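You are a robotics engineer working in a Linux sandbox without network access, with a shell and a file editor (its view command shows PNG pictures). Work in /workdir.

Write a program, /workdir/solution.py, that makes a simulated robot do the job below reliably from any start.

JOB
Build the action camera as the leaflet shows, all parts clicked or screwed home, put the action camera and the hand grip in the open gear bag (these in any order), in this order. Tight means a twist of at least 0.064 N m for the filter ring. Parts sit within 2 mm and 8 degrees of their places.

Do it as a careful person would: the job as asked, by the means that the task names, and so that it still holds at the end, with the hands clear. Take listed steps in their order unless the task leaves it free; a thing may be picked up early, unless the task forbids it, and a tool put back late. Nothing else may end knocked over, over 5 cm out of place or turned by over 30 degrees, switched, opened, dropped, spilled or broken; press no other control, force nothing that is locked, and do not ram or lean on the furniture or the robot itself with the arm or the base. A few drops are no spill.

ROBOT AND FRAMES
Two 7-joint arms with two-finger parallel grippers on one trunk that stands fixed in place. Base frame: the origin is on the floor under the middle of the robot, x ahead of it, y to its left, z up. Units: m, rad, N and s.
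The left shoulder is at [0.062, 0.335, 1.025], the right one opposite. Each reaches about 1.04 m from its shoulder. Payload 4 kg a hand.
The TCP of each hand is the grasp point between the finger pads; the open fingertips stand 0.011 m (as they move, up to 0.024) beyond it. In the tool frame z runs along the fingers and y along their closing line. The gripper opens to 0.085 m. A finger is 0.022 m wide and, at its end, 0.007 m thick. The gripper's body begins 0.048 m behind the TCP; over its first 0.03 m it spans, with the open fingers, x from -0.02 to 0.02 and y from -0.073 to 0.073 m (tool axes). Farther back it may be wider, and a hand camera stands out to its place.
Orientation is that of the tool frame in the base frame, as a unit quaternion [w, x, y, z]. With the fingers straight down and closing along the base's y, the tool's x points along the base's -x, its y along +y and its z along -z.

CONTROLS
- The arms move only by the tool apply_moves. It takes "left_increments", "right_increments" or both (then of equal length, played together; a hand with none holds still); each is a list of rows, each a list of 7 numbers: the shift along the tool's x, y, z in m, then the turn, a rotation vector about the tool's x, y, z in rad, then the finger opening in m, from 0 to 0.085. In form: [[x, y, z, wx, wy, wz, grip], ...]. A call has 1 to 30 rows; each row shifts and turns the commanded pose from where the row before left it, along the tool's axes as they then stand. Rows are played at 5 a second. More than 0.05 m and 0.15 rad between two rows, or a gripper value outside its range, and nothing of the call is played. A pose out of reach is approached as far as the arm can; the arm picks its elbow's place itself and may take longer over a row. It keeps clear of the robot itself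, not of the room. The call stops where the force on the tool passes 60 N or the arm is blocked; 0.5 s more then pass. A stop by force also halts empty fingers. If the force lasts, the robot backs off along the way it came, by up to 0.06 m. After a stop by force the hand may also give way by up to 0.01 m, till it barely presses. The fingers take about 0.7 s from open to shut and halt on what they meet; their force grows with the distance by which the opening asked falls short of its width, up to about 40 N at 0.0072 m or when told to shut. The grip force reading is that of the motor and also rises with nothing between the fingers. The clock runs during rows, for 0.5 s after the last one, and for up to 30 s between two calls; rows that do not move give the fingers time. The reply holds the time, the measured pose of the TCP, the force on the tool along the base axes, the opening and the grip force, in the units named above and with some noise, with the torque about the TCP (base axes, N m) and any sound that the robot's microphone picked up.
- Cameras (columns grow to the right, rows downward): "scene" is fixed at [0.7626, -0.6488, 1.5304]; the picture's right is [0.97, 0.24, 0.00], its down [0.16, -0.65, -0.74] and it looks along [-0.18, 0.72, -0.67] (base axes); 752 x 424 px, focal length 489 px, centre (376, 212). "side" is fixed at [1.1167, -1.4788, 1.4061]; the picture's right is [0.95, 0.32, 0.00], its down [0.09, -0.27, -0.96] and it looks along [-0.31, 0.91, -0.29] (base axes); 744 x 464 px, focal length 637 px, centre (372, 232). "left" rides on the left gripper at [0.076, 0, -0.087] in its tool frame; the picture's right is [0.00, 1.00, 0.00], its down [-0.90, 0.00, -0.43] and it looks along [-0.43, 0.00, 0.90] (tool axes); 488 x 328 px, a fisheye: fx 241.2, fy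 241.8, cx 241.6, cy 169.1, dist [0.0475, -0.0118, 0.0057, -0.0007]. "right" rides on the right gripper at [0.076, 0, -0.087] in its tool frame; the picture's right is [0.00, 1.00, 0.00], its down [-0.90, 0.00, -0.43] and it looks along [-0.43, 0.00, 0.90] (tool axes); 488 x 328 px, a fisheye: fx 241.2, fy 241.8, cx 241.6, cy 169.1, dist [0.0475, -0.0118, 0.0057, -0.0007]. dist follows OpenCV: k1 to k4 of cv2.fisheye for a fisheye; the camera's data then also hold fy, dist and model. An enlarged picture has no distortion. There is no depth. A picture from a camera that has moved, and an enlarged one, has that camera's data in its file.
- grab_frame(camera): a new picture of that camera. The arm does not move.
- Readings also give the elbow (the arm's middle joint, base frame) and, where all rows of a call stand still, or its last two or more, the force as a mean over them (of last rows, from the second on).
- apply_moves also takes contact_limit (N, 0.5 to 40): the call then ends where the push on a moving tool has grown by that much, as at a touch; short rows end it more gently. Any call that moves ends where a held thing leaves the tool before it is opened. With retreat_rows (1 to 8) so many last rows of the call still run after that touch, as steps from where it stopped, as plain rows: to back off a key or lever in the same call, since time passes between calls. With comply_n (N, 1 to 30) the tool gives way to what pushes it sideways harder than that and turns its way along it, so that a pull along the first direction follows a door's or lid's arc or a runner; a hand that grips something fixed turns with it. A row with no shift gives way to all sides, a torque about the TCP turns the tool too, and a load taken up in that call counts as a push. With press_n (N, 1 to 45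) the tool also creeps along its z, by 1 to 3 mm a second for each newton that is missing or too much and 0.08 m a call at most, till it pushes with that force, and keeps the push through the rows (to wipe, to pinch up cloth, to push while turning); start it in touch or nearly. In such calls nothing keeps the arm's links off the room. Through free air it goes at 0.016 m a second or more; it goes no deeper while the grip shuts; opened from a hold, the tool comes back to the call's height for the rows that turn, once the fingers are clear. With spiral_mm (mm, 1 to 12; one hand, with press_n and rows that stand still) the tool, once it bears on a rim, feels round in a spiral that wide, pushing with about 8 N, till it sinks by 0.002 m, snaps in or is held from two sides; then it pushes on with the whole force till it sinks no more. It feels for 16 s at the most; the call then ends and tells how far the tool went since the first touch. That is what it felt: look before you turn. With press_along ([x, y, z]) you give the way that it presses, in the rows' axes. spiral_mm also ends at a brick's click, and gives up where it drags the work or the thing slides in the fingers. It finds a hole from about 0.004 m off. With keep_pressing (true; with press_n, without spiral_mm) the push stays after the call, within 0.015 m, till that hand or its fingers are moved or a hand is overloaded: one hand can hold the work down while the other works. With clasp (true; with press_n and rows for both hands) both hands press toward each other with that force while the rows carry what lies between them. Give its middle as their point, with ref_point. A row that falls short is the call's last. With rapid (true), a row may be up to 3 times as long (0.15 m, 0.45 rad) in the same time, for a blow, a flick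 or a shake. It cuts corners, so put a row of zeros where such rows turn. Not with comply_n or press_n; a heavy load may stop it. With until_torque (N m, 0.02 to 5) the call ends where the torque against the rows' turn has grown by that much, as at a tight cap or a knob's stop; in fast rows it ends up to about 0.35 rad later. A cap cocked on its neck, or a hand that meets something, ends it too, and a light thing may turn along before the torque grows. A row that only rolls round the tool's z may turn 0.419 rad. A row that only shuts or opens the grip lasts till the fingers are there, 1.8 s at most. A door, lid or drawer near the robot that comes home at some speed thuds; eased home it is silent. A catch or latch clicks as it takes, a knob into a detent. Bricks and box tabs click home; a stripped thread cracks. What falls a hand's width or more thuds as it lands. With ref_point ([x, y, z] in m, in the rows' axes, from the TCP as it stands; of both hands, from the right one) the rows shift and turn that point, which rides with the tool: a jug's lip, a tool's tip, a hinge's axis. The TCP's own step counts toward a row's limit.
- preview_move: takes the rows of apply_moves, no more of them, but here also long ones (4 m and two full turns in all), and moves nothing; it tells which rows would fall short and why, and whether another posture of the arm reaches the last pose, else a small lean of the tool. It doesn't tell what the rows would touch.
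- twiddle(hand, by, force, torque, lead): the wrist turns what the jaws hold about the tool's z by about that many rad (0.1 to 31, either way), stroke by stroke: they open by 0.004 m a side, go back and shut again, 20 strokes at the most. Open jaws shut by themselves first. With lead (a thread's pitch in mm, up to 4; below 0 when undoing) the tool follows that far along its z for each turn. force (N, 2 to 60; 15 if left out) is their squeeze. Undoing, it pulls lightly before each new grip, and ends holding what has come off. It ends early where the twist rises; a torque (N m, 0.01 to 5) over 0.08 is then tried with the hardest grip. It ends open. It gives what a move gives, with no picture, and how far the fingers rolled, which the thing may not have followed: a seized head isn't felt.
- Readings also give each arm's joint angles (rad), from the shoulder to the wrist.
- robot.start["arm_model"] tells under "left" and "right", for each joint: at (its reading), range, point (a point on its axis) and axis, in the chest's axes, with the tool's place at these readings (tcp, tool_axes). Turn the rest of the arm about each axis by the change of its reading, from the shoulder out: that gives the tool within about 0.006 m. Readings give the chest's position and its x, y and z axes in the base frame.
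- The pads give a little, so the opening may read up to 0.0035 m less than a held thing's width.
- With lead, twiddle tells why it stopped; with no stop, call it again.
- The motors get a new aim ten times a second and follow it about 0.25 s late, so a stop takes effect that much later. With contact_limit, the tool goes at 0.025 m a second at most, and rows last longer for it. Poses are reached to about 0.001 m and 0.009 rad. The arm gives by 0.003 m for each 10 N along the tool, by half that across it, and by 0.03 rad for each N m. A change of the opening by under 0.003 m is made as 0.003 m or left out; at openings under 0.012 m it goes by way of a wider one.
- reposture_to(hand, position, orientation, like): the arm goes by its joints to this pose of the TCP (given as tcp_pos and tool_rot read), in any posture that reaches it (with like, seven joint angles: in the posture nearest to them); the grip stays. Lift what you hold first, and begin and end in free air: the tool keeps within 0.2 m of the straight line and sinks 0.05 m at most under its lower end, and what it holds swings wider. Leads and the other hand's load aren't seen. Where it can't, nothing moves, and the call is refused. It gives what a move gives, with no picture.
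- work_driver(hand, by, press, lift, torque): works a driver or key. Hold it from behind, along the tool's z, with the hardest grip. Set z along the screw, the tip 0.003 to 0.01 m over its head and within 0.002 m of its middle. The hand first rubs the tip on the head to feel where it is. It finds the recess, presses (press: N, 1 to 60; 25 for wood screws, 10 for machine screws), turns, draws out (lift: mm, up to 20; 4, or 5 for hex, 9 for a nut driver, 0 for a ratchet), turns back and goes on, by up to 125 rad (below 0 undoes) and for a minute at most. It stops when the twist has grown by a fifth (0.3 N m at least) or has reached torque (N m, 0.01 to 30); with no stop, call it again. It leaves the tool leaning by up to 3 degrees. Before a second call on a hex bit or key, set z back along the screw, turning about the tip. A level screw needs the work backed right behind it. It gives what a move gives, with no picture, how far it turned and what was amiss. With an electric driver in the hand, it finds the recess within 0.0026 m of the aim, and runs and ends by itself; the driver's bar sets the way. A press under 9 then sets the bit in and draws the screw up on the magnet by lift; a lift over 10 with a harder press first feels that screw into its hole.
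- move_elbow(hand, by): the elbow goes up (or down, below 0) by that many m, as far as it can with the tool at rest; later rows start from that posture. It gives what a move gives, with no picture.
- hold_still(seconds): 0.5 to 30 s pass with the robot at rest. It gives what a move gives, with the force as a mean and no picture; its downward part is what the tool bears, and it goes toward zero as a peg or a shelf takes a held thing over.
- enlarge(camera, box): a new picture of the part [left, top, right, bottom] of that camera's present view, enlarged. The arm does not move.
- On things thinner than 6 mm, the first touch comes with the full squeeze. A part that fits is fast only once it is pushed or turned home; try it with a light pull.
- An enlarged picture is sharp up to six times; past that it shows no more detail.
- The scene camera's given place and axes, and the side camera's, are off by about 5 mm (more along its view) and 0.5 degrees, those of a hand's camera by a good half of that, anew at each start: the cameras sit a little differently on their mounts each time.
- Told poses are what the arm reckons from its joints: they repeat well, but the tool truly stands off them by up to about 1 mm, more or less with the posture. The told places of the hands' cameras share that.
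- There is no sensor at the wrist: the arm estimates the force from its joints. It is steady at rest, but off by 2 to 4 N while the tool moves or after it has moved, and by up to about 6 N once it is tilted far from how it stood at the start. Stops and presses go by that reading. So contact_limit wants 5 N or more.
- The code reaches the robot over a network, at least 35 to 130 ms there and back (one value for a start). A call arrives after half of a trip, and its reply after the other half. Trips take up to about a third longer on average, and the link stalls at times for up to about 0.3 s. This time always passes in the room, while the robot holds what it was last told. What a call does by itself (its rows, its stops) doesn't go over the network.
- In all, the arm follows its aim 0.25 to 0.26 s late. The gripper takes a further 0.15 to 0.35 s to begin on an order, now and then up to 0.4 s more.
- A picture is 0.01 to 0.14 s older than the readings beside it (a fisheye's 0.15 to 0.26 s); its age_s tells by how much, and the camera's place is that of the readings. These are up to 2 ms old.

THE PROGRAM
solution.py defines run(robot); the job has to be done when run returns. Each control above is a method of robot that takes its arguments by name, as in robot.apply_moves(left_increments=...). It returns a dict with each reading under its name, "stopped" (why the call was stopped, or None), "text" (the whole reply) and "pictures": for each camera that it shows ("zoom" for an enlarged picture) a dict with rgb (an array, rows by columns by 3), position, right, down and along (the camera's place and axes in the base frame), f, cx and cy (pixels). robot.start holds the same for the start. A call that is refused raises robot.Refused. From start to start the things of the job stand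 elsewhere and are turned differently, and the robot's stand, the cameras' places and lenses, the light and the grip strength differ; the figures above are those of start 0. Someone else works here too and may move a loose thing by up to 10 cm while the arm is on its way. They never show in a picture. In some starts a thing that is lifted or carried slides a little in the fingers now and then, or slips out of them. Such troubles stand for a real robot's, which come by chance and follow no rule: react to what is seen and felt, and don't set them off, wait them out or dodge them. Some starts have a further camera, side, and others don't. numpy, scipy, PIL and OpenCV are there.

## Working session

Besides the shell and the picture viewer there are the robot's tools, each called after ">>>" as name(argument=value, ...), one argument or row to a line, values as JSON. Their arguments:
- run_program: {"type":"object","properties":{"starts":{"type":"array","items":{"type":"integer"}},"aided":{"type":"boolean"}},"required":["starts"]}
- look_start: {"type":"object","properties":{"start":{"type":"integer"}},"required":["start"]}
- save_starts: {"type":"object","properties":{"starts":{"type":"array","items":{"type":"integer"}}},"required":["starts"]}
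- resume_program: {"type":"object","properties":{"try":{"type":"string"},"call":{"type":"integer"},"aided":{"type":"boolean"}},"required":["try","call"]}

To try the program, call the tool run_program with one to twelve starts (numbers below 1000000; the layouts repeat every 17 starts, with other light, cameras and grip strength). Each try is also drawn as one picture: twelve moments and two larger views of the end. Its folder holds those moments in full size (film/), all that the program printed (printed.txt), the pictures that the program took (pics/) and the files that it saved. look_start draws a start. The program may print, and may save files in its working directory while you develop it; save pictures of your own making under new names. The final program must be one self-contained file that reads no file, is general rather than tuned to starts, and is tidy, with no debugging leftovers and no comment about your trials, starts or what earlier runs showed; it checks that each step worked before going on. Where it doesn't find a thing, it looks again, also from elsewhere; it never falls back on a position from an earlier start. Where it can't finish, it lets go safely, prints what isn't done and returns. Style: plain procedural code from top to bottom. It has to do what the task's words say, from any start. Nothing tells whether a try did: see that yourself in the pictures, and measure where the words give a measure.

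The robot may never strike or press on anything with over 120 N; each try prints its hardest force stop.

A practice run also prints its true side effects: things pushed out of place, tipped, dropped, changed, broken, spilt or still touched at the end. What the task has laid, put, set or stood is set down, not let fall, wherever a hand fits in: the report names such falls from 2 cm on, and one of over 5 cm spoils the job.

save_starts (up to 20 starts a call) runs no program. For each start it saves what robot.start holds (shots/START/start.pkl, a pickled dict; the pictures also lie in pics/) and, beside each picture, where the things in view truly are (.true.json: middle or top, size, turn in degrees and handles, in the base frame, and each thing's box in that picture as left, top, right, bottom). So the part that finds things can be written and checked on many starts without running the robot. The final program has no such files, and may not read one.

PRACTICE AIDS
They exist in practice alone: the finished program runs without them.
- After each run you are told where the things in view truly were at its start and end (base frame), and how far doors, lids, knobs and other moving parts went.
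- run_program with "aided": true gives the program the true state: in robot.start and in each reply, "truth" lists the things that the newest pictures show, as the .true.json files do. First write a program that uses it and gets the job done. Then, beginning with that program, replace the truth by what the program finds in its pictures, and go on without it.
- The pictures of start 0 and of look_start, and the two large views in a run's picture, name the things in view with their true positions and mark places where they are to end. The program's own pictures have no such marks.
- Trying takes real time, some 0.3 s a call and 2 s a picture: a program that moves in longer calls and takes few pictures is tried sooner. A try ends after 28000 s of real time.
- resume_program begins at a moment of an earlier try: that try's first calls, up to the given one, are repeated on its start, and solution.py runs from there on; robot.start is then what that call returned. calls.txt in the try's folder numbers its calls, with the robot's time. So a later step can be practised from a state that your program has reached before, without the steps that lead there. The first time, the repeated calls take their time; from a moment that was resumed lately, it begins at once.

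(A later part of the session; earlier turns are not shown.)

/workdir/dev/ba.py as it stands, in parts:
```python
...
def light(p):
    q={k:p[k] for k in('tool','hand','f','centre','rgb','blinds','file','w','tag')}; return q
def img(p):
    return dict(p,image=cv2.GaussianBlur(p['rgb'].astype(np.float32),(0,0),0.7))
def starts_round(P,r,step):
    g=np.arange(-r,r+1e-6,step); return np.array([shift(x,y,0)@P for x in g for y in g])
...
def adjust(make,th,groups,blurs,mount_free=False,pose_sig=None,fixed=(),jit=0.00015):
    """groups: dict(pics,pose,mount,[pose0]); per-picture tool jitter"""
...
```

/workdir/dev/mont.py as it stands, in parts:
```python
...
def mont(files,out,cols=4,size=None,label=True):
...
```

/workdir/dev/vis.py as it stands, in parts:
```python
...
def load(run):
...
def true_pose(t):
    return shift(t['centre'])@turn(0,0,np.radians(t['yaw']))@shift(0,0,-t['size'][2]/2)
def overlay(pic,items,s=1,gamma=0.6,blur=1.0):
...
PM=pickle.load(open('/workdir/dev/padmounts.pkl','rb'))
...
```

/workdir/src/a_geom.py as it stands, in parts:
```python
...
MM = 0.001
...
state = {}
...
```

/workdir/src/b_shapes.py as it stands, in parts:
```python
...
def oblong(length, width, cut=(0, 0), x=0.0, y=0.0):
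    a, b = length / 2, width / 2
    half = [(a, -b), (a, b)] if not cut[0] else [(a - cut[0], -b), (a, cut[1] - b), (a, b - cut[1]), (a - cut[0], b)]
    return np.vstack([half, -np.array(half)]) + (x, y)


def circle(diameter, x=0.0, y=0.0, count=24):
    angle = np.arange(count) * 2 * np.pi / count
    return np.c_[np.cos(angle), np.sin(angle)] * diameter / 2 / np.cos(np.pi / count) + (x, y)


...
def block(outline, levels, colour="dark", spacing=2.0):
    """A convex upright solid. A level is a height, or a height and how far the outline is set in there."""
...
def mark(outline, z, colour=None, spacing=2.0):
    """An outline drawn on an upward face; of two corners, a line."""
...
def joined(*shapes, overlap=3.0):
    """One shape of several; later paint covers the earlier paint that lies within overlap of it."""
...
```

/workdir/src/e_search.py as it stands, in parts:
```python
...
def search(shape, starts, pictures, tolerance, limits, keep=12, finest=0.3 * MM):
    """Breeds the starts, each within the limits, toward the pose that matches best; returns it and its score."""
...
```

```bash
cd /workdir/runs; for r in 007_start4 008_start4 009_start4; do echo == $r; sed -n '/^def run/,$p' $r/solution.py | cut -c1-220 | head -40; cut -c1-170 $r/printed.txt | grep -v "cam in\|move off" | head -42; done
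```

```text
== 007_start4
def run(robot):
    robot.start=robot.hold_still(seconds=0.5); init(robot)
    h='right'
    go(robot,h,[0.45,-0.2,0.95],-1.5)
    T=truth(robot)
    B=np.array(T['action camera']['centre']); B[2]=0.749; by=np.radians(T['front cover']['yaw'])
    name='filter ring'; w=0.029; gz=0.002
    c=np.array(T[name]['centre']); yaw=-0.8
    p=np.array([c[0],c[1],T[name]['foot_top_z'][0]+gz+tip(w)])
    go(robot,h,[p[0],p[1],0.87],yaw,w+0.02)
    move(robot,h,p+[0,0,0.025]); move(robot,h,p,step=0.01); grip(robot,h,0.0); rep(h,'gripped '+name)
    move(robot,h,p+[0,0,0.06])
    q=B+Rz(by)@[-0.0155,0,0.040+gz+tip(w)]
    go(robot,h,[q[0],q[1],p[2]+0.06],0.2)
    move(robot,h,q+[0,0,0.004],step=0.01)
    zoom(robot,h,pose(h)[0]+[0,0,-0.03],60)
    move(robot,h,q-[0,0,0.03],step=0.002,contact_limit=6)
    rep(h,'touch'); print('   base of part at',(pose(h)[0][2]-gz-tip(w)-0.749)*1000)
    zoom(robot,h,pose(h)[0]+[0,0,-0.03],60)
    for i in range(9):
        r=note(robot.apply_moves(right_increments=[[0,0,0,0,0,0.1,0]]*5,press_n=8))
        rep(h,'roll'); print('   base of part at',(pose(h)[0][2]-gz-tip(w)-0.749)*1000)
    show(truth(robot),'action camera',name)
    for i in range(3):
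        r=note(robot.twiddle(hand=h,by=6.0,force=20,torque=0.1,lead=1.0)); rep(h,'twiddle'); print(r['text'].split('chest axes')[-1])
        show(truth(robot),'action camera',name)
    CMD[h]=pose(h); G[h]=0.05
    grip(robot,h,0.05)
    move(robot,h,pose(h)[0]+[0,0,0.06])
    zoom(robot,h,q-[0,0,0.03],60)
    show(truth(robot),'action camera',name)
gripped filter ring: p=[ 530.9 -167.4  870.8] yaw=-34.4 F=[-0.2, 0.2, 2.9] T=[-0.08, 0.03, 0.06] w=0.0 t=186.0 []
touch: p=[541.4 -97.4 812.7] yaw=11.4 F=[1.3, 0.2, 4.9] T=[-0.2, 0.3, -0.03] w=0.0 t=191.7 ["stopped in row 7 (right hand): the force on the tool changed by as much as wa
   base of part at 38.263110468417906
roll: p=[541.4 -97.5 812.6] yaw=-17.2 F=[-1.5, -1.8, 8.6] T=[0.02, -0.11, 0.24] w=0.0 t=193.3 []
   base of part at 38.16311046841791
roll: p=[541.7 -97.7 812.7] yaw=-21.6 F=[1.5, -1.2, 5.8] T=[0.12, 0.07, -0.02] w=0.0 t=194.0 ['right hand out of reach, approached as far as the arm can: row 1 (row 1: jo
   base of part at 38.263110468417906
roll: p=[541.6 -97.6 812.7] yaw=-21.6 F=[0.9, -1.3, 6.3] T=[0.11, 0.06, -0.04] w=0.0 t=194.8 ['right hand out of reach, approached as far as the arm can: row 1 (row 1: jo
   base of part at 38.263110468417906
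roll: p=[540.5 -96.8 812.7] yaw=-21.6 F=[0.1, 0.3, 5.6] T=[0.14, 0.33, 0.02] w=0.0 t=195.5 ['right hand out of reach, approached as far as the arm can: row 1 (row 1: join
   base of part at 38.263110468417906
roll: p=[540.6 -96.9 812.7] yaw=-21.6 F=[0.0, 0.4, 5.6] T=[0.12, 0.31, 0.02] w=0.0 t=196.3 ['right hand out of reach, approached as far as the arm can: row 1 (row 1: join
   base of part at 38.263110468417906
roll: p=[540.6 -96.9 812.7] yaw=-21.6 F=[0.0, 0.5, 5.5] T=[0.14, 0.3, 0.02] w=0.0 t=197.0 ['right hand out of reach, approached as far as the arm can: row 1 (row 1: joint
   base of part at 38.263110468417906
roll: p=[540.7 -96.9 812.7] yaw=-21.6 F=[0.3, 0.3, 5.5] T=[0.1, 0.31, 0.02] w=0.0 t=197.8 ['right hand out of reach, approached as far as the arm can: row 1 (row 1: joint
   base of part at 38.263110468417906
roll: p=[540.7 -96.9 812.7] yaw=-21.6 F=[0.3, 0.3, 5.5] T=[0.11, 0.29, 0.02] w=0.0 t=198.5 ['right hand out of reach, approached as far as the arm can: row 1 (row 1: join
   base of part at 38.263110468417906
roll: p=[540.7 -97.  812.7] yaw=-21.6 F=[0.4, 0.3, 5.5] T=[0.12, 0.31, 0.02] w=0.0 t=199.2 ['right hand out of reach, approached as far as the arm can: row 1 (row 1: join
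   base of part at 38.263110468417906
   TRUE action camera {'centre': [0.555, -0.092, 0.756], 'yaw': 22.0, 'tilt': 0, 'foot_top_z': [0.749, 0.763]}
   TRUE filter ring {'centre': [0.627, -0.201, 0.754], 'yaw': -45.0, 'tilt': 0, 'foot_top_z': [0.749, 0.759]}
twiddle: p=[540.8 -97.  812.8] yaw=-21.6 F=[0.9, -0.1, 1.8] T=[0.11, 0.29, 0.02] w=0.0 t=201.3 ['fingers rolled: 0.0', 'strokes: 0', 'stopped: the jaws are shut, and hold
: [[1.0, 0.0, 0.0], [0.0, 1.0, 0.0], [0.0, 0.0, 1.0]]
fingers rolled: 0.0
strokes: 0
stopped: the jaws are shut, and hold nothing
   TRUE action camera {'centre': [0.555, -0.092, 0.756], 'yaw': 22.0, 'tilt': 0, 'foot_top_z': [0.749, 0.763]}
   TRUE filter ring {'centre': [0.627, -0.201, 0.754], 'yaw': -45.0, 'tilt': 0, 'foot_top_z': [0.749, 0.759]}
twiddle: p=[540.8 -97.  812.8] yaw=-21.6 F=[-0.5, 0.2, 1.8] T=[0.05, -0.02, -0.01] w=0.0 t=203.4 ['fingers rolled: 0.0', 'strokes: 0', 'stopped: the jaws are shut, and ho
: [[1.0, 0.0, 0.0], [0.0, 1.0, 0.0], [0.0, 0.0, 1.0]]
fingers rolled: 0.0
strokes: 0
stopped: the jaws are shut, and hold nothing
   TRUE action camera {'centre': [0.555, -0.092, 0.756], 'yaw': 22.0, 'tilt': 0, 'foot_top_z': [0.749, 0.763]}
   TRUE filter ring {'centre': [0.627, -0.201, 0.754], 'yaw': -45.0, 'tilt': 0, 'foot_top_z': [0.749, 0.759]}
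twiddle: p=[540.8 -97.  812.8] yaw=-21.6 F=[-0.4, 0.3, 1.8] T=[0.04, 0.0, -0.01] w=0.0 t=205.5 ['fingers rolled: 0.0', 'strokes: 0', 'stopped: the jaws are shut, and hold
: [[1.0, 0.0, 0.0], [0.0, 1.0, 0.0], [0.0, 0.0, 1.0]]
fingers rolled: 0.0
strokes: 0
stopped: the jaws are shut, and hold nothing
== 008_start4
def run(robot):
    robot.start=robot.hold_still(seconds=0.5); init(robot)
    h='right'
    go(robot,h,[0.45,-0.2,0.95],-2.5)
    T=truth(robot)
    B=np.array(T['action camera']['centre']); B[2]=0.749; by=np.radians(T['front cover']['yaw'])
    name='filter ring'; w=0.029; gz=0.002
    c=np.array(T[name]['centre']); yaw=-2.4
    p=np.array([c[0],c[1],T[name]['foot_top_z'][0]+gz+tip(w)])
    go(robot,h,[p[0],p[1],0.87],yaw,w+0.02)
    move(robot,h,p+[0,0,0.025]); move(robot,h,p,step=0.01); grip(robot,h,0.0); rep(h,'gripped '+name)
    move(robot,h,p+[0,0,0.06])
    q=B+Rz(by)@[-0.0155,0,0.040+gz+tip(w)]
    go(robot,h,[q[0],q[1],p[2]+0.06],yaw_u(h,q,2.2))
    move(robot,h,q+[0,0,0.004],step=0.01)
    zoom(robot,h,pose(h)[0]+[0,0,-0.03],60)
    move(robot,h,q-[0,0,0.03],step=0.002,contact_limit=6)
    rep(h,'touch'); print('   base of part at',(pose(h)[0][2]-gz-tip(w)-0.749)*1000)
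    zoom(robot,h,pose(h)[0]+[0,0,-0.03],60)
    for i in range(9):
        r=note(robot.apply_moves(right_increments=[[0,0,0,0,0,0.1,0]]*5,press_n=8))
        rep(h,'roll'); print('   base of part at',(pose(h)[0][2]-gz-tip(w)-0.749)*1000)
    show(truth(robot),'action camera',name)
    for i in range(3):
        r=note(robot.twiddle(hand=h,by=6.0,force=20,torque=0.1,lead=1.0)); rep(h,'twiddle'); print(r['text'].split('chest axes')[-1])
        show(truth(robot),'action camera',name)
    CMD[h]=pose(h); G[h]=0.05
    grip(robot,h,0.05)
    move(robot,h,pose(h)[0]+[0,0,0.06])
    zoom(robot,h,q-[0,0,0.03],60)
    show(truth(robot),'action camera',name)
gripped filter ring: p=[ 627.  -200.4  775.4] yaw=-137.3 F=[0.5, -0.7, 3.1] T=[-0.07, 0.21, -0.01] w=0.0289 t=190.1 []
touch: p=[540.2 -97.4 813.3] yaw=-27.7 F=[0.5, 0.2, 2.8] T=[-0.21, 0.34, 0.05] w=0.0289 t=197.3 ["stopped in row 6 (right hand): the force on the tool changed by as much 
   base of part at 38.86311046841795
roll: p=[540.2 -97.4 809.8] yaw=-56.1 F=[-0.5, -0.2, 6.4] T=[0.05, 0.26, 0.13] w=0.0289 t=198.9 []
   base of part at 35.363110468417894
roll: p=[540.5 -97.1 810. ] yaw=-84.9 F=[-2.4, 0.6, 6.4] T=[-0.12, 0.11, 0.11] w=0.0289 t=200.5 []
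   base of part at 35.56311046841798
roll: p=[540.7 -97.1 809.9] yaw=-113.5 F=[-0.8, 0.2, 7.2] T=[-0.09, 0.12, 0.0] w=0.0289 t=202.0 []
   base of part at 35.46311046841788
roll: p=[540.9 -97.4 809.8] yaw=-142.4 F=[-0.1, -1.7, 6.8] T=[0.23, 0.04, 0.01] w=0.0289 t=203.7 []
   base of part at 35.363110468417894
roll: p=[541.5 -97.7 809.6] yaw=-170.9 F=[-0.2, -0.4, 7.9] T=[0.04, 0.33, 0.05] w=0.0289 t=205.3 []
   base of part at 35.16311046841791
roll: p=[541.6 -97.8 809.5] yaw=160.5 F=[-1.3, -0.9, 7.2] T=[-0.12, 0.21, -0.11] w=0.0289 t=206.9 []
   base of part at 35.063110468417925
roll: p=[541.8 -97.9 809.4] yaw=132.0 F=[-0.7, -2.2, 10.8] T=[-0.01, 0.2, 0.04] w=0.0289 t=208.4 []
   base of part at 34.96311046841794
roll: p=[541.7 -97.9 809.4] yaw=103.1 F=[0.9, -1.5, 6.4] T=[-0.01, 0.27, -0.03] w=0.0289 t=209.9 []
   base of part at 34.96311046841794
roll: p=[541.7 -98.1 809.3] yaw=74.6 F=[0.3, -1.1, 7.0] T=[0.04, 0.15, 0.06] w=0.0289 t=211.5 []
   base of part at 34.86311046841794
   TRUE action camera {'centre': [0.557, -0.093, 0.756], 'yaw': 19.0, 'tilt': 0, 'foot_top_z': [0.749, 0.763]}
   TRUE filter ring {'centre': [0.542, -0.098, 0.788], 'yaw': 167.0, 'tilt': 0, 'foot_top_z': [0.783, 0.793]}
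twiddle: p=[542.3 -97.5 808.9] yaw=90.6 F=[0.8, -0.7, 0.7] T=[0.0, 0.17, 0.02] w=0.0429 t=243.0 ['fingers rolled: 6.004', 'strokes: 3']
: [[1.0, 0.0, 0.0], [0.0, 1.0, 0.0], [0.0, 0.0, 1.0]]
fingers rolled: 6.004
strokes: 3
   TRUE action camera {'centre': [0.547, -0.113, 0.756], 'yaw': -71.0, 'tilt': 0, 'foot_top_z': [0.749, 0.763]}
   TRUE filter ring {'centre': [0.542, -0.099, 0.787], 'yaw': -177.0, 'tilt': 0, 'foot_top_z': [0.782, 0.792]}
twiddle: p=[540.9 -97.  809.1] yaw=106.5 F=[0.9, -0.1, 3.0] T=[0.0, 0.33, -0.1] w=0.0437 t=275.0 ['fingers rolled: 6.004', 'strokes: 3']
: [[1.0, 0.0, 0.0], [0.0, 1.0, 0.0], [0.0, 0.0, 1.0]]
fingers rolled: 6.004
strokes: 3
   TRUE action camera {'centre': [0.526, -0.097, 0.756], 'yaw': 175.0, 'tilt': 0, 'foot_top_z': [0.749, 0.763]}
   TRUE filter ring {'centre': [0.541, -0.099, 0.787], 'yaw': -160.0, 'tilt': 0, 'foot_top_z': [0.782, 0.792]}
twiddle: p=[539.8 -98.3 808.7] yaw=122.8 F=[0.1, -1.3, 1.1] T=[0.03, 0.03, 0.06] w=0.0426 t=307.5 ['fingers rolled: 6.004', 'strokes: 4']
: [[1.0, 0.0, 0.0], [0.0, 1.0, 0.0], [0.0, 0.0, 1.0]]
fingers rolled: 6.004
strokes: 4
   TRUE action camera {'centre': [0.534, -0.084, 0.756], 'yaw': 110.0, 'tilt': 0, 'foot_top_z': [0.749, 0.763]}
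   TRUE filter ring {'centre': [0.539, -0.098, 0.786], 'yaw': -143.0, 'tilt': 0, 'foot_top_z': [0.781, 0.791]}
   TRUE action camera {'centre': [0.534, -0.084, 0.756], 'yaw': 110.0, 'tilt': 0, 'foot_top_z': [0.749, 0.763]}
== 009_start4
def run(robot):
    robot.start=robot.hold_still(seconds=0.5); init(robot)
    h='right'
    T=truth(robot); c=np.array(T['filter ring']['centre'])
    w=0.029
    p=np.array([c[0],c[1],0.781+0.003+tip(w)])
    for F in (0,8,15,20,30,45):
        go(robot,h,p+[0,0,0.02],yaw_u(h,p,1.6),0.04)
        move(robot,h,p,step=0.01)
        if F: grip(robot,h,0.0); still(robot,h,6,press_n=F)
        rep(h,'grip')
        tz=[];zz=[]
        for i in range(16):
            r=note(robot.apply_moves(right_increments=[[0,0,0,0,0,0.1,G[h]]]*2,**({'press_n':F} if F else {})))
            tz.append(r['right_ft_torque'][2]); zz.append(r['right_tcp_pos'][2])
            if extra(r): print(extra(r))
            if i in (5,10) and F:
                TT=truth(robot); show(TT,'front cover','filter ring')
        print(F,tz,np.mean(tz)); print(zz); rep(h,'end')
        if F: note(robot.apply_moves(**{h+'_increments':[[0,0,-0.00015*F,0,0,0,G[h]]]*3}))
        rep(h,'relax')
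        grip(robot,h,0.04); CMD[h]=pose(h); move(robot,h,CMD[h][0]+[0,0,0.02]); CMD[h]=pose(h)
        T=truth(robot); show(T,'front cover','filter ring')
        if 'filter ring' in T: p[:2]=T['filter ring']['centre'][:2]
grip: p=[539.5 -98.  807. ] yaw=-62.1 F=[0.6, 0.0, 3.0] T=[-0.01, 0.23, 0.1] w=0.0403 t=318.0 []
0 [0.01, 0.12, 0.12, 0.13, 0.02, 0.02, -0.06, 0.06, 0.1, -0.02, 0.04, 0.04, 0.13, -0.11, 0.1, 0.06] 0.0475
[0.808, 0.8074, 0.808, 0.8079, 0.8076, 0.8075, 0.8076, 0.8079, 0.8075, 0.8076, 0.8077, 0.808, 0.808, 0.8076, 0.8078, 0.8081]
end: p=[539.4 -97.7 808.1] yaw=114.7 F=[0.3, 0.6, 2.2] T=[-0.11, 0.09, 0.06] w=0.0403 t=333.2 []
relax: p=[539.4 -97.7 808.1] yaw=114.7 F=[0.3, 0.6, 2.2] T=[-0.11, 0.09, 0.06] w=0.0403 t=333.2 []
   TRUE front cover {'centre': [0.534, -0.084, 0.774], 'yaw': 111.0, 'tilt': 0, 'foot_top_z': [0.763, 0.785]}
   TRUE filter ring {'centre': [0.539, -0.098, 0.786], 'yaw': -143.0, 'tilt': 0, 'foot_top_z': [0.781, 0.791]}
grip: p=[539.6 -98.1 807.5] yaw=-61.7 F=[-0.8, -0.1, 8.3] T=[-0.14, 0.23, 0.16] w=0.0289 t=345.1 []
   TRUE front cover {'centre': [0.535, -0.084, 0.774], 'yaw': 110.0, 'tilt': 0, 'foot_top_z': [0.763, 0.785]}
   TRUE filter ring {'centre': [0.54, -0.098, 0.786], 'yaw': 149.0, 'tilt': 0, 'foot_top_z': [0.781, 0.791]}
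   TRUE front cover {'centre': [0.548, -0.084, 0.774], 'yaw': 64.0, 'tilt': 0, 'foot_top_z': [0.763, 0.785]}
   TRUE filter ring {'centre': [0.541, -0.098, 0.786], 'yaw': 96.0, 'tilt': 0, 'foot_top_z': [0.781, 0.791]}
8 [0.2, 0.06, 0.11, 0.17, 0.05, 0.1, 0.05, 0.17, 0.2, 0.01, 0.2, 0.28, -0.03, 0.2, 0.0, 0.03] 0.1125
[0.8075, 0.8073, 0.8072, 0.8072, 0.8072, 0.807, 0.8068, 0.8067, 0.8067, 0.8067, 0.8067, 0.8066, 0.8065, 0.8065, 0.8067, 0.8066]
end: p=[541.2 -98.7 806.6] yaw=115.1 F=[-1.2, -3.9, 8.5] T=[0.31, 0.16, 0.03] w=0.0281 t=360.5 []
relax: p=[539.6 -98.4 806.6] yaw=115.0 F=[-0.6, -2.5, 2.7] T=[0.27, 0.04, -0.05] w=0.0281 t=361.7 []
   TRUE front cover {'centre': [0.555, -0.097, 0.774], 'yaw': 7.0, 'tilt': 0, 'foot_top_z': [0.763, 0.785]}
   TRUE filter ring {'centre': [0.54, -0.098, 0.786], 'yaw': 39.0, 'tilt': 0, 'foot_top_z': [0.781, 0.791]}
grip: p=[540.3 -98.1 806.1] yaw=-62.1 F=[-1.9, -1.1, 15.1] T=[-0.31, 0.45, 0.13] w=0.0285 t=374.1 []
   TRUE front cover {'centre': [0.549, -0.11, 0.774], 'yaw': -56.0, 'tilt': 0, 'foot_top_z': [0.763, 0.785]}
   TRUE filter ring {'centre': [0.541, -0.097, 0.785], 'yaw': -24.0, 'tilt': 0, 'foot_top_z': [0.78, 0.79]}
   TRUE front cover {'centre': [0.536, -0.11, 0.774], 'yaw': -112.0, 'tilt': 0, 'foot_top_z': [0.763, 0.785]}
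   TRUE filter ring {'centre': [0.543, -0.096, 0.785], 'yaw': -80.0, 'tilt': 0, 'foot_top_z': [0.78, 0.79]}
15 [0.17, 0.26, 0.36, 0.2, 0.27, 0.24, 0.36, 0.19, 0.19, 0.26, 0.19, 0.14, 0.44, 0.23, 0.25, 0.23] 0.24875
[0.8056, 0.8054, 0.8052, 0.8053, 0.8052, 0.8052, 0.8052, 0.8051, 0.8049, 0.8047, 0.8047, 0.8047, 0.8049, 0.8048, 0.8048, 0.8047]
end: p=[542.3 -96.  804.7] yaw=115.3 F=[-0.2, 1.4, 17.6] T=[-0.2, 0.27, 0.23] w=0.0285 t=389.5 []
relax: p=[541.5 -97.  804.8] yaw=114.7 F=[3.1, 1.9, 5.4] T=[-0.28, 0.2, 0.08] w=0.0285 t=390.6 []
   TRUE front cover {'centre': [0.526, -0.1, 0.774], 'yaw': -169.0, 'tilt': 0, 'foot_top_z': [0.763, 0.785]}
   TRUE filter ring {'centre': [0.541, -0.097, 0.785], 'yaw': -138.0, 'tilt': 0, 'foot_top_z': [0.78, 0.791]}
grip: p=[541.5 -97.3 807.4] yaw=-62.1 F=[-3.4, -4.0, 18.0] T=[0.01, 0.17, 0.01] w=0.0281 t=403.1 []
   TRUE front cover {'centre': [0.535, -0.083, 0.774], 'yaw': 130.0, 'tilt': 0, 'foot_top_z': [0.763, 0.785]}
   TRUE filter ring {'centre': [0.545, -0.095, 0.785], 'yaw': 161.0, 'tilt': 0, 'foot_top_z': [0.78, 0.79]}
   TRUE front cover {'centre': [0.552, -0.082, 0.774], 'yaw': 74.0, 'tilt': 0, 'foot_top_z': [0.763, 0.785]}
   TRUE filter ring {'centre': [0.547, -0.097, 0.785], 'yaw': 105.0, 'tilt': 0, 'foot_top_z': [0.78, 0.79]}
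20 [0.27, 0.25, 0.33, 0.19, 0.3, 0.29, 0.33, 0.23, 0.22, 0.21, 0.49, 0.22, 0.37, 0.36, 0.25, 0.33] 0.29
[0.8058, 0.8055, 0.805, 0.8044, 0.8038, 0.8039, 0.8037, 0.8038, 0.8039, 0.8038, 0.8037, 0.8036, 0.8036, 0.8038, 0.8037, 0.8037]
end: p=[544.2 -98.5 803.7] yaw=115.1 F=[-0.4, -2.0, 20.0] T=[-0.26, 0.13, 0.33] w=0.0289 t=418.6 []
relax: p=[543.7 -98.7 803.9] yaw=114.2 F=[3.6, -0.2, 6.1] T=[-0.08, -0.02, 0.2] w=0.0289 t=419.8 []
   TRUE front cover {'centre': [0.559, -0.096, 0.774], 'yaw': 15.0, 'tilt': 0, 'foot_top_z': [0.763, 0.785]}
   TRUE filter ring {'centre': [0.544, -0.1, 0.786], 'yaw': 47.0, 'tilt': 0, 'foot_top_z': [0.78, 0.791]}
grip: p=[545.4 -99.2 804.9] yaw=-61.8 F=[-4.7, -3.6, 26.1] T=[0.25, 0.36, 0.25] w=0.0285 t=432.6 []
   TRUE front cover {'centre': [0.559, -0.11, 0.774], 'yaw': -51.0, 'tilt': 0, 'foot_top_z': [0.763, 0.785]}
```

```bash
cd /workdir/dev; cat ba.py; sed -n 1,48p ba2.py
```

```text
exec(open('/workdir/dev/vis.py').read())
import time
def raw_terms(shape,pose,picture,blur):
    camera=camera_of(picture); view=inverse(camera)@pose
    sh=dict(shape,edges=np.c_[shape['edges'],np.arange(len(shape['edges']))])
    edges=visible_edges(sh,inverse(view)[:3,3])
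    edges=edges[~hidden(carry(pose,edges[:,:3]),camera[:3,3],picture['blinds'],0.5*MM)]
    edges=edges[inside(picture,pixels(picture,carry(view,edges[:,:3])),4)]
    points=carry(view,edges[:,:3]); places=pixels(picture,points)
    along=pixels(picture,carry(view,edges[:,:3]+MM*edges[:,3:6]))-places
    normals=unit(along)[:,::-1]*(1,-1)
    offsets,trust=edge_offsets(picture,places,normals,blur)
    scale=picture['f']/points[:,2:]
    push=np.c_[normals,-(normals*points[:,:2]).sum(1)/points[:,2]]*scale@view[:3,:3]
    return edges[:,-1].astype(int),np.c_[push,np.cross(edges[:,:3],push)],offsets,trust*np.linalg.norm(along,axis=1)/(scale[:,0]*MM)/4,trust
def dshape(make,th):
    s=make(**th); D=[]
    for k in th:
        for e in (1e-4,-1e-4):
            s2=make(**{**th,k:th[k]+e})
            if len(s2['edges'])==len(s['edges']): break
        D.append((s2['edges'][:,:3]-s['edges'][:,:3])/e)
    return s,np.array(D)
def light(p):
    q={k:p[k] for k in('tool','hand','f','centre','rgb','blinds','file','w','tag')}; return q
def img(p):
    return dict(p,image=cv2.GaussianBlur(p['rgb'].astype(np.float32),(0,0),0.7))
def starts_round(P,r,step):
    g=np.arange(-r,r+1e-6,step); return np.array([shift(x,y,0)@P for x in g for y in g])
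def fit1(shape,pose,pics,blurs=(2,1.5,1.5,1,1,1)):
    for b in blurs:
        H=np.diag([1/0.01**2]*3+[1/0.1**2]*3); g=np.zeros(6); T=[]
        for p in pics:
            h,gg,t=edge_terms(shape,pose,p,b); H+=h; g+=gg; T.append(t.mean())
        pose=pose@motion(np.linalg.solve(H,g))
    return pose,np.array(T)
def adjust(make,th,groups,blurs,mount_free=False,pose_sig=None,fixed=(),jit=0.00015):
    """groups: dict(pics,pose,mount,[pose0]); per-picture tool jitter"""
    names=list(th); n=len(names); th0=dict(th)
    for b in blurs:
        s,D=dshape(make,th); S=np.diag([1e8 if k in fixed else 1.0 for k in names]); gs=np.array([(th0[k]-th[k])*S[i,i] for i,k in enumerate(names)]); back=[]; Q=[]; rms=[]
        for G in groups:
            m=len(G['pics']); N=n+12+3*m; H=np.zeros((N,N)); g=np.zeros(N); G.setdefault('pose0',G['pose'].copy()); G.setdefault('jit',np.zeros((m,3)))
            for i,p in enumerate(G['pics']):
                state['mount'][p['hand']]=G['mount']; p=img(p); p['tool']=shift(G['jit'][i])@p['tool']
                idx,J,o,w,t=raw_terms(s,G['pose'],p,b); Q.append(t.mean()); rms.append(np.sqrt((w*o*o).sum()/w.sum()))
                A=np.zeros((len(idx),N)); A[:,:n]=np.einsum('kij,ij->ik',D[:,idx],J[:,:3]); A[:,n:n+6]=J
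                A[:,n+6:n+12]=-J@adjoint(inverse(G['pose'])@camera_of(p)); A[:,n+12+3*i:n+15+3*i]=-J[:,:3]@G['pose'][:3,:3].T
                H+=A.T*w@A; g+=A.T*w@o
            R=G['pose'][:3,:3]; Jp=np.kron(np.eye(2),R); L=np.diag(1/np.array(G.get('sig',pose_sig))**2); e=np.r_[G['pose'][:3,3]-G['pose0'][:3,3],rotvec_of(G['pose']@inverse(G['pose0']))]
            H[n:n+6,n:n+6]+=Jp.T@L@Jp; g[n:n+6]-=Jp.T@L@e
            L=np.diag(1/np.array([0.004]*3+[0.006]*3)**2)*(1 if mount_free else 1e8); E=inverse(NOM)@G['mount']; e=np.r_[E[:3,3],rotvec_of(E)]*mount_free
            H[n+6:n+12,n+6:n+12]+=L; g[n+6:n+12]-=L@e
            H[n+12:,n+12:]+=np.eye(3*m)/jit**2; g[n+12:]-=G['jit'].ravel()/jit**2
            K=np.linalg.solve(H[n:,n:],np.c_[H[n:,:n],g[n:]]); S+=H[:n,:n]-H[:n,n:]@K[:,:n]; gs+=g[:n]-H[:n,n:]@K[:,n]; back.append(K)
        d=np.linalg.solve(S,gs)
        for k,v in zip(names,d): th[k]+=v
        for G,K in zip(groups,back):
            x=K[:,n]-K[:,:n]@d; G['pose']=G['pose']@motion(x[:6]); G['mount']=G['mount']@motion(x[6:12]); G['jit']+=x[12:].reshape(-1,3)
    print('quality %.2f min %.2f rms %.2f px jitter %.3f mm'%(np.mean(Q),np.min(Q),np.mean(rms),np.vstack([G['jit'] for G in groups]).std()*1000),{k:round(float(v),2) for k,v in th.items()})
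    return th
exec(open('/workdir/dev/ba.py').read())
MOUNTS=pickle.load(open('/workdir/dev/mounts.pkl','rb'))
def nosolid(s): return dict(s,solids=[])
def card(T,W,H,lw,l0,l1,hT,hW,hH,h0,st,sw):
    lab=[moved(turn(0,0,a)@turn(0,np.pi/2,0),mark(oblong(l1-l0,lw,x=-(l0+l1)/2),T/2,'white',1.5)) for a in(0,np.pi)]
    return joined(block(oblong(T,W),[0,H],'blue',1.5),*lab,block(oblong(hT,hW),[h0,hH]),mark(oblong(st,sw),hH))
def battery(T,W,H,z0,lt,lw,lz): return joined(block(oblong(T,W),[(0,z0),z0,H],'orange',1.5),mark(oblong(lt,lw),lz,'white',1.5))
def module(T,W,H,z0,D,B,c,ci,g,gz): 
    return joined(block(oblong(T,W),[(0,z0),z0,H],'grey',1.5),block(circle(D),[H,B-c,(B,ci)],'dark',1.5),mark(circle(g),gz,'navy',1.5))
def cover(L,W,cx,cy,z0,H,c,ci,hx,hd,px,pd,ph,pc):
    return joined(block(oblong(L,W,(cx,cy)),[z0,H-c,(H,ci)],'teal'),mark(circle(hd,hx),H),block(circle(pd,px,12),[H,ph-pc,(ph,pc)],'dark',1))
def ring(D,z0,H,g,gz): return joined(nosolid(block(circle(D),[z0,H],'any',1.5)),mark(circle(g),gz,'navy',1.5))
def cap(D,z0,H,c,ci): return block(circle(D),[z0,H-c,(H,ci)],'dark',1.0)
def grip(D0,z0,z1,D1,z2,D2,z3,z4,i4,D3,z5):
    return joined(block(circle(D0),[z0,z1],'dark'),block(circle(D1),[z1,z2],'yellow'),block(circle(D2),[z2,z3],'dark'),block(circle(D3,count=12),[z4,z5],'any',1))
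SPEC={'memory card':(card,dict(T=2.1,W=32,H=24,lw=22,l0=11,l1=21,hT=13.7,hW=41.7,hH=8.8,h0=0.2,st=3.7,sw=33.7)),
'camera battery':(battery,dict(T=15,W=41,H=24,z0=0.5,lt=10,lw=24.5,lz=24.2)),
'lens module':(module,dict(T=36,W=41,H=24,z0=0.7,D=18.8,B=36,c=1,ci=1,g=14,gz=36.2)),
'front cover':(cover,dict(L=73.8,W=47.8,cx=6.6,cy=4.4,z0=0.3,H=17,c=0.6,ci=0.6,hx=-15.5,hd=20.3,px=20.1,pd=5.5,ph=22,pc=0.7)),
'filter ring':(ring,dict(D=28.5,z0=0.2,H=10,g=21,gz=10)),
'lens cap':(cap,dict(D=36,z0=0.1,H=10,c=1,ci=1)),
'shutter cap':(cap,dict(D=14,z0=0.1,H=9,c=1,ci=1)),
'hand grip':(grip,dict(D0=32.1,z0=1.7,z1=14.3,D1=30.1,z2=78.1,D2=34.1,z3=88.4,z4=93.7,i4=0,D3=6.1,z5=99))}
FIX={'memory card':('H',),'camera battery':('H',),'lens module':('H',),'front cover':('H',),'filter ring':('H',),'lens cap':('H',),'shutter cap':('H',),'hand grip':('z5',)}
names=[n for n in SPEC if any(a in n for a in sys.argv[1:])]
GR={n:[] for n in names}
for run in RUNS:
    R,T=load(run)
    for n in names:
        t=T[n]
        if t['tilt']>2: continue
        ps=[r for r in R if r['tag'].endswith(n)]; h=ps[0]['hand']; state['mount'][h]=MOUNTS[run,h]
        for p in ps: p['free']=np.ones((488,488),bool)
        P=true_pose(t); P[2,3]=t['foot_top_z'][0]; sh=SPEC[n][0](**SPEC[n][1])
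        for p in ps:
            Q=search(sh,starts_round(P,0.003,0.001),[p],0.001,np.array([1,1,0.3,0,0,30])*MM)[0]; p.pop('distances')
            GR[n].append(dict(pics=[light(p)],pose=Q,pose0=P,mount=MOUNTS[run,h]))
ims=[]
for n in names:
    make,th=SPEC[n]; print(n,len(GR[n]))
    th=adjust(make,th,GR[n],(3,2,2,1.5,1.5,1,1,1,1),False,[.003,.003,.0004,.003,.003,.05],FIX.get(n,()),1e-5)
    print('   dz',np.round([(G['pose']-G['pose0'])[2,3]*1000 for G in GR[n]],1))
    for G in GR[n][4:8]:
        for i,p in enumerate(G['pics'][-2:]):
            state['mount'][p['hand']]=G['mount']; im=overlay(img(p),[(make(**th),G['pose'])],2)
            u=pixels(p,carry(inverse(camera_of(p))@G['pose'],make(**th)['edges'][:,:3]))*2; c=(u.min(0)+u.max(0))/2; r=(u.max(0)-u.min(0)).max()/2+20
            ims.append(cv2.getRectSubPix(im,(int(2*r),int(2*r)),tuple(c)))
mont(ims,'/tmp/m.png',4,(480,480))
```

```bash
cd /workdir/dev; cat > ba5.py <<'E'
exec(open('/workdir/dev/ba.py').read())
def battery(T,W,H,z0,lt,lw,lz): return joined(block(oblong(T,W),[(0,z0),z0,H],'orange',1.5),mark(oblong(lt,lw),lz,'white',1.5))
def cover(L,W,cx,cy,z0,H,c,ci,hx,hd,hd2,hz,px,pd,ph,pc):
    return joined(block(oblong(L,W,(cx,cy)),[z0,H-c,(H,ci)],'teal'),mark(circle(hd,hx),H),block(circle(pd,px,12),[H,ph-pc,(ph,pc)],'dark',1))
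SPEC={'front cover':(cover,dict(L=74,W=48,cx=6.6,cy=4.4,z0=0.0,H=17,c=0.8,ci=0.8,hx=-15.5,hd=21.6,hd2=20,hz=16.2,px=20.0,pd=5.5,ph=22.1,pc=1))}
GR={n:[] for n in SPEC}
for run in RUNS:
    R,T=load(run)
    for n in SPEC:
        t=T[n]
        if t['tilt']>2: continue
        ps=[r for r in R if r['tag'].endswith(n)]; h=ps[0]['hand']; state['mount'][h]=PM[run,h]
        for p in ps: p['free']=np.ones((488,488),bool)
        P=true_pose(t); P[2,3]=t['foot_top_z'][0]; sh=SPEC[n][0](**SPEC[n][1])
        for p in ps:
            Q=search(sh,starts_round(P,0.003,0.001),[p],0.001,np.array([1,1,0.3,0,0,30])*MM)[0]; p.pop('distances')
            GR[n].append(dict(pics=[light(p)],pose=Q,pose0=P,mount=PM[run,h]))
ims=[]
for n in SPEC:
    make,th=SPEC[n]
    th=adjust(make,th,GR[n],(2,1.5,1.5,1,1,1,1),False,[.003,.003,.0004,.003,.003,.05],('H',),1e-5)
    print('   dz',np.round([(G['pose']-G['pose0'])[2,3]*1000 for G in GR[n]],1))
    for G in GR[n][4:8]:
        for i,p in enumerate(G['pics'][-2:]):
            state['mount'][p['hand']]=G['mount']; im=overlay(img(p),[(make(**th),G['pose'])],2)
            ims.append(im)
mont(ims,'/tmp/m.png',2,(900,900))
E
python3 ba5.py
```

```text
quality 0.70 min 0.61 rms 0.40 px jitter 0.000 mm {'L': 73.53, 'W': 47.7, 'cx': 6.62, 'cy': 4.36, 'z0': -1.23, 'H': 17.0, 'c': 0.03, 'ci': 0.02, 'hx': -15.46, 'hd': 20.87, 'hd2': 20.0, 'hz': 16.2, 'px': 19.93, 'pd': 5.45, 'ph': 22.48, 'pc': 1.02}
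   dz [ 0.1 -1.2 -0.2 -0.3 -0.2 -0.2  0.4  0.1  0.3  0.7 -0.2 -0.3  0.2 -0.3  0.4  0.1  0.3  0.2  0.4  0.1  0.2  0.  -0.2 -0.5  0.2  0.   0.1  0.1 -0.3  0.1 -0.1 -0.1 -0.4 -0. ]
```

View /tmp/m.png

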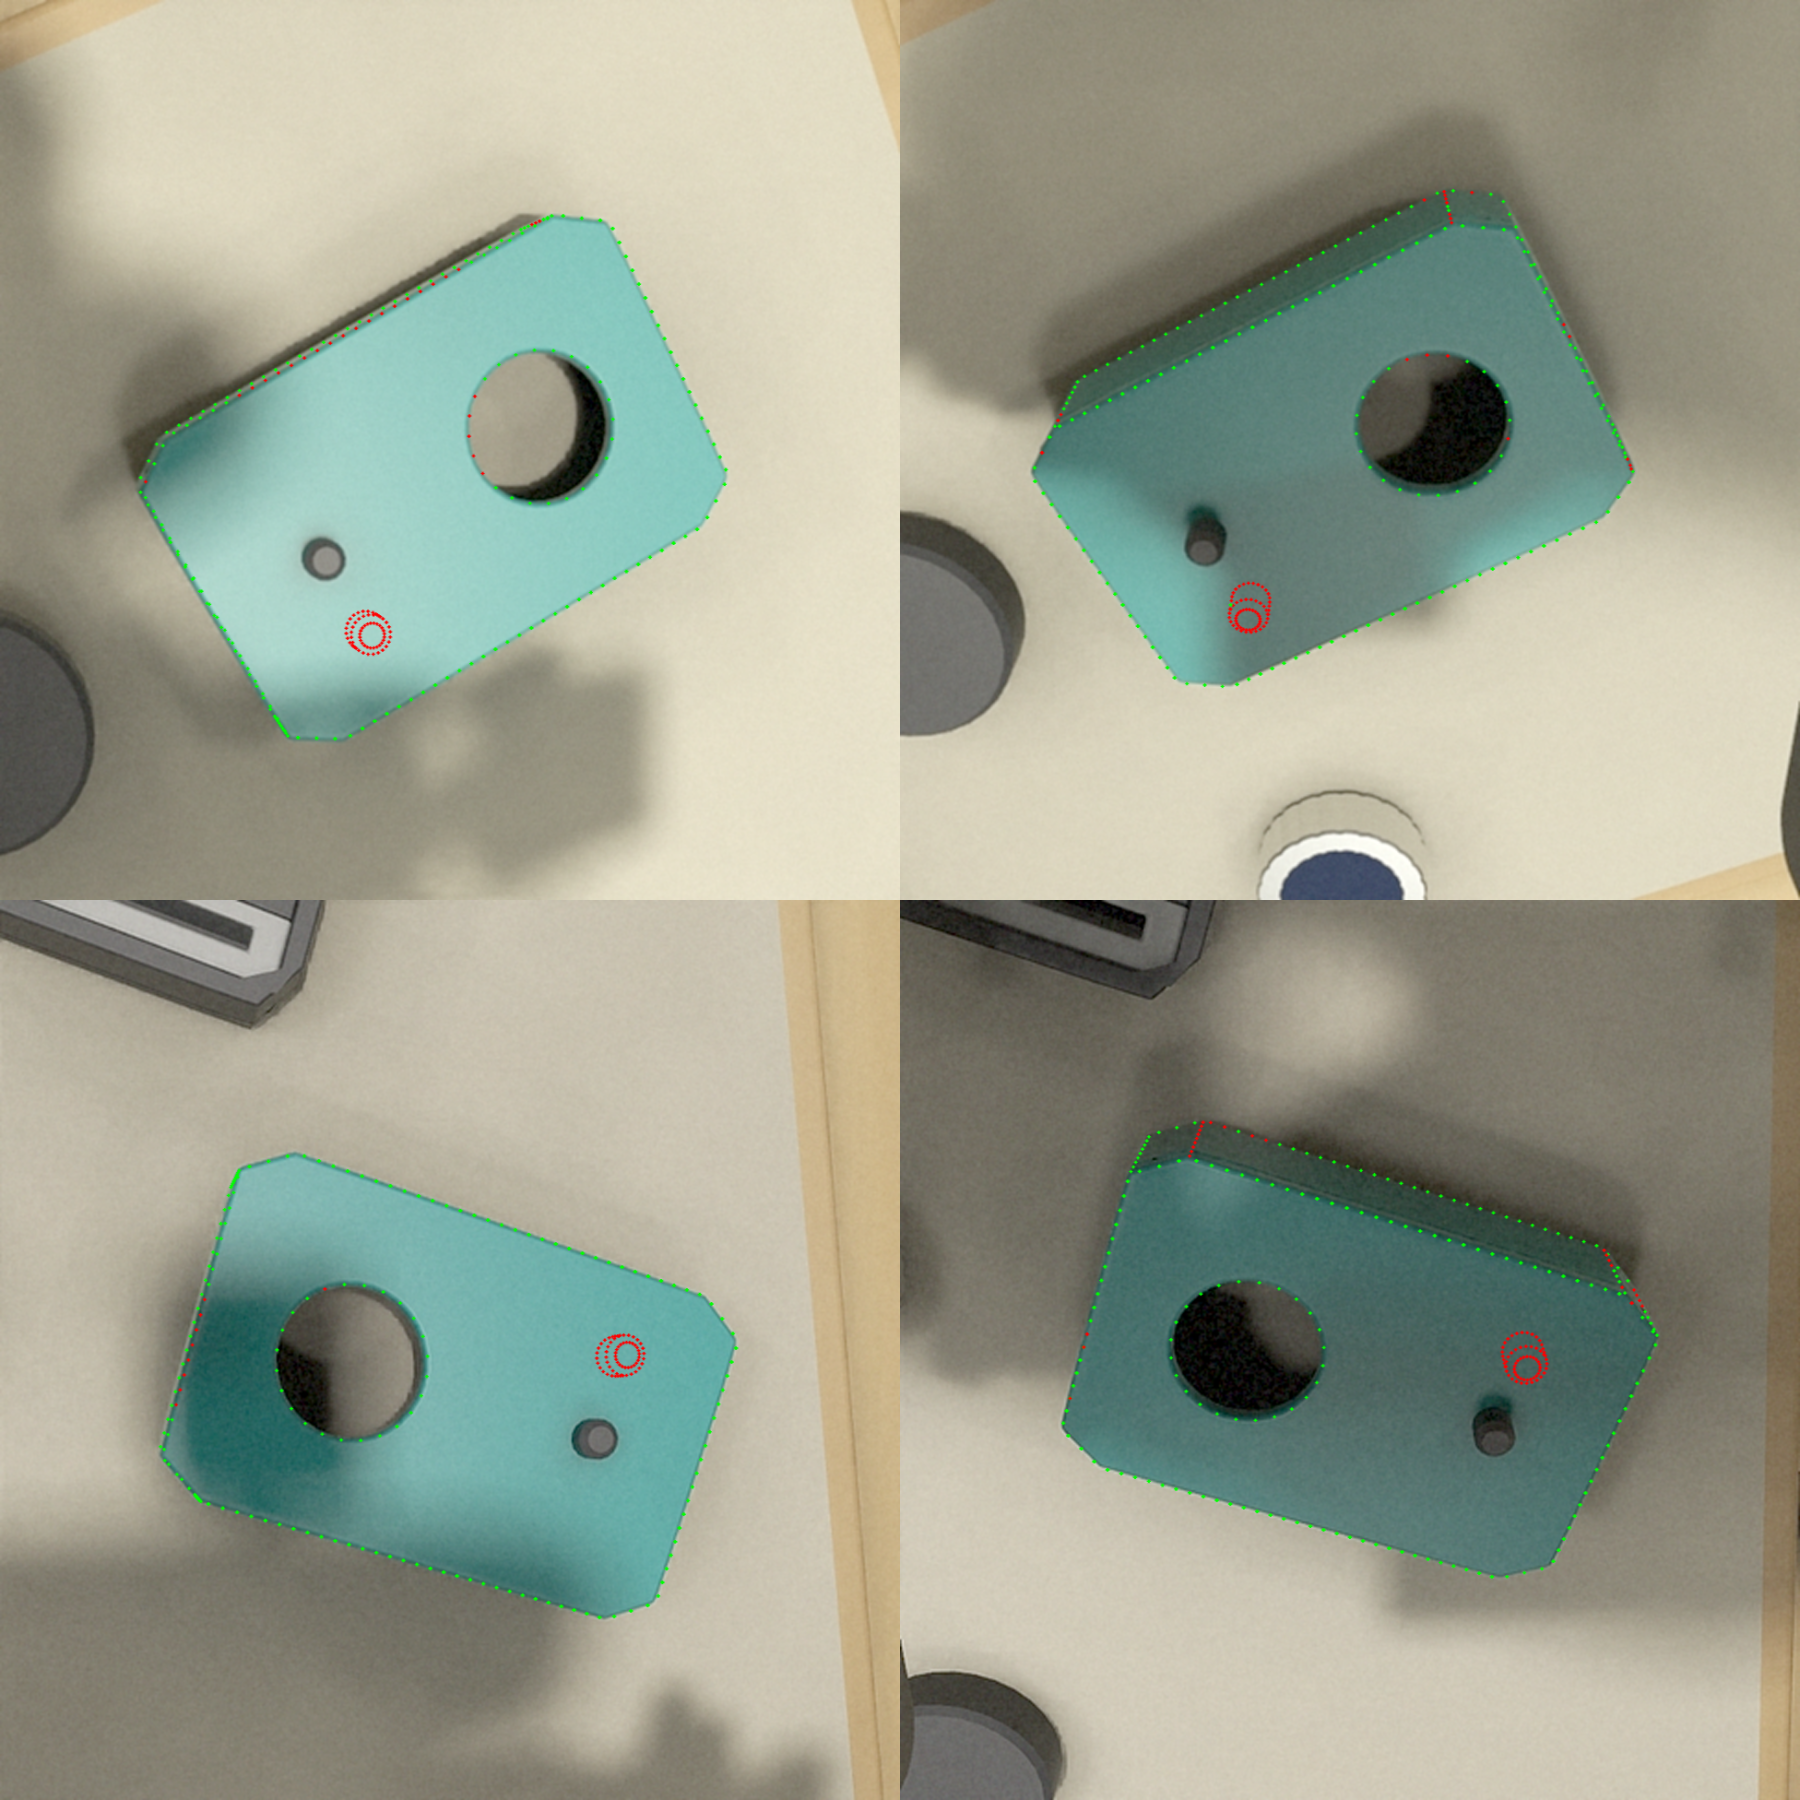

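```bash
cd /workdir/dev; sed -i 's/circle(pd,px,12)/circle(pd,px,count=12)/; s/c=0.8,ci=0.8/c=1.0,ci=1.0/' ba5.py; sed -i "s/('H',),1e-5/('H','c','ci','z0'),1e-5/; s/for G in GR\[n\]\[4:8\]/for G in GR[n][9:13]/; s/im=overlay(img(p),\[(make(\*\*th),G\['pose'\])\],2)/im=overlay(img(p),[(make(**th),G['pose'])],4); u=pixels(p,carry(inverse(camera_of(p))@G['pose'],np.array([-0.025,0.012,0.012])))*4; im=cv2.getRectSubPix(im,(800,800),tuple(u))/" ba5.py; sed -i 's/(900,900)/(700,700)/' ba5.py; python3 ba5.py
```

```text
quality 0.64 min 0.50 rms 0.63 px jitter 0.000 mm {'L': 74.51, 'W': 48.4, 'cx': 7.0, 'cy': 4.69, 'z0': 0.0, 'H': 17.0, 'c': 1.0, 'ci': 1.0, 'hx': -15.46, 'hd': 20.97, 'hd2': 20.0, 'hz': 16.2, 'px': 20.09, 'pd': 5.55, 'ph': 21.78, 'pc': 1.06}
   dz [-0.2 -0.9 -0.1 -0.5  0.2  0.5 -0.2  0.4  0.2  0.6  0.2 -0.  -0.3 -0.3  0.3  0.1 -0.3 -0.2 -0.2  0.1  0.1 -0.1 -0.5 -0.4  0.   0.3  0.  -0.4  0.4  0.7 -0.1 -0.2  0.3 -0.3]
```

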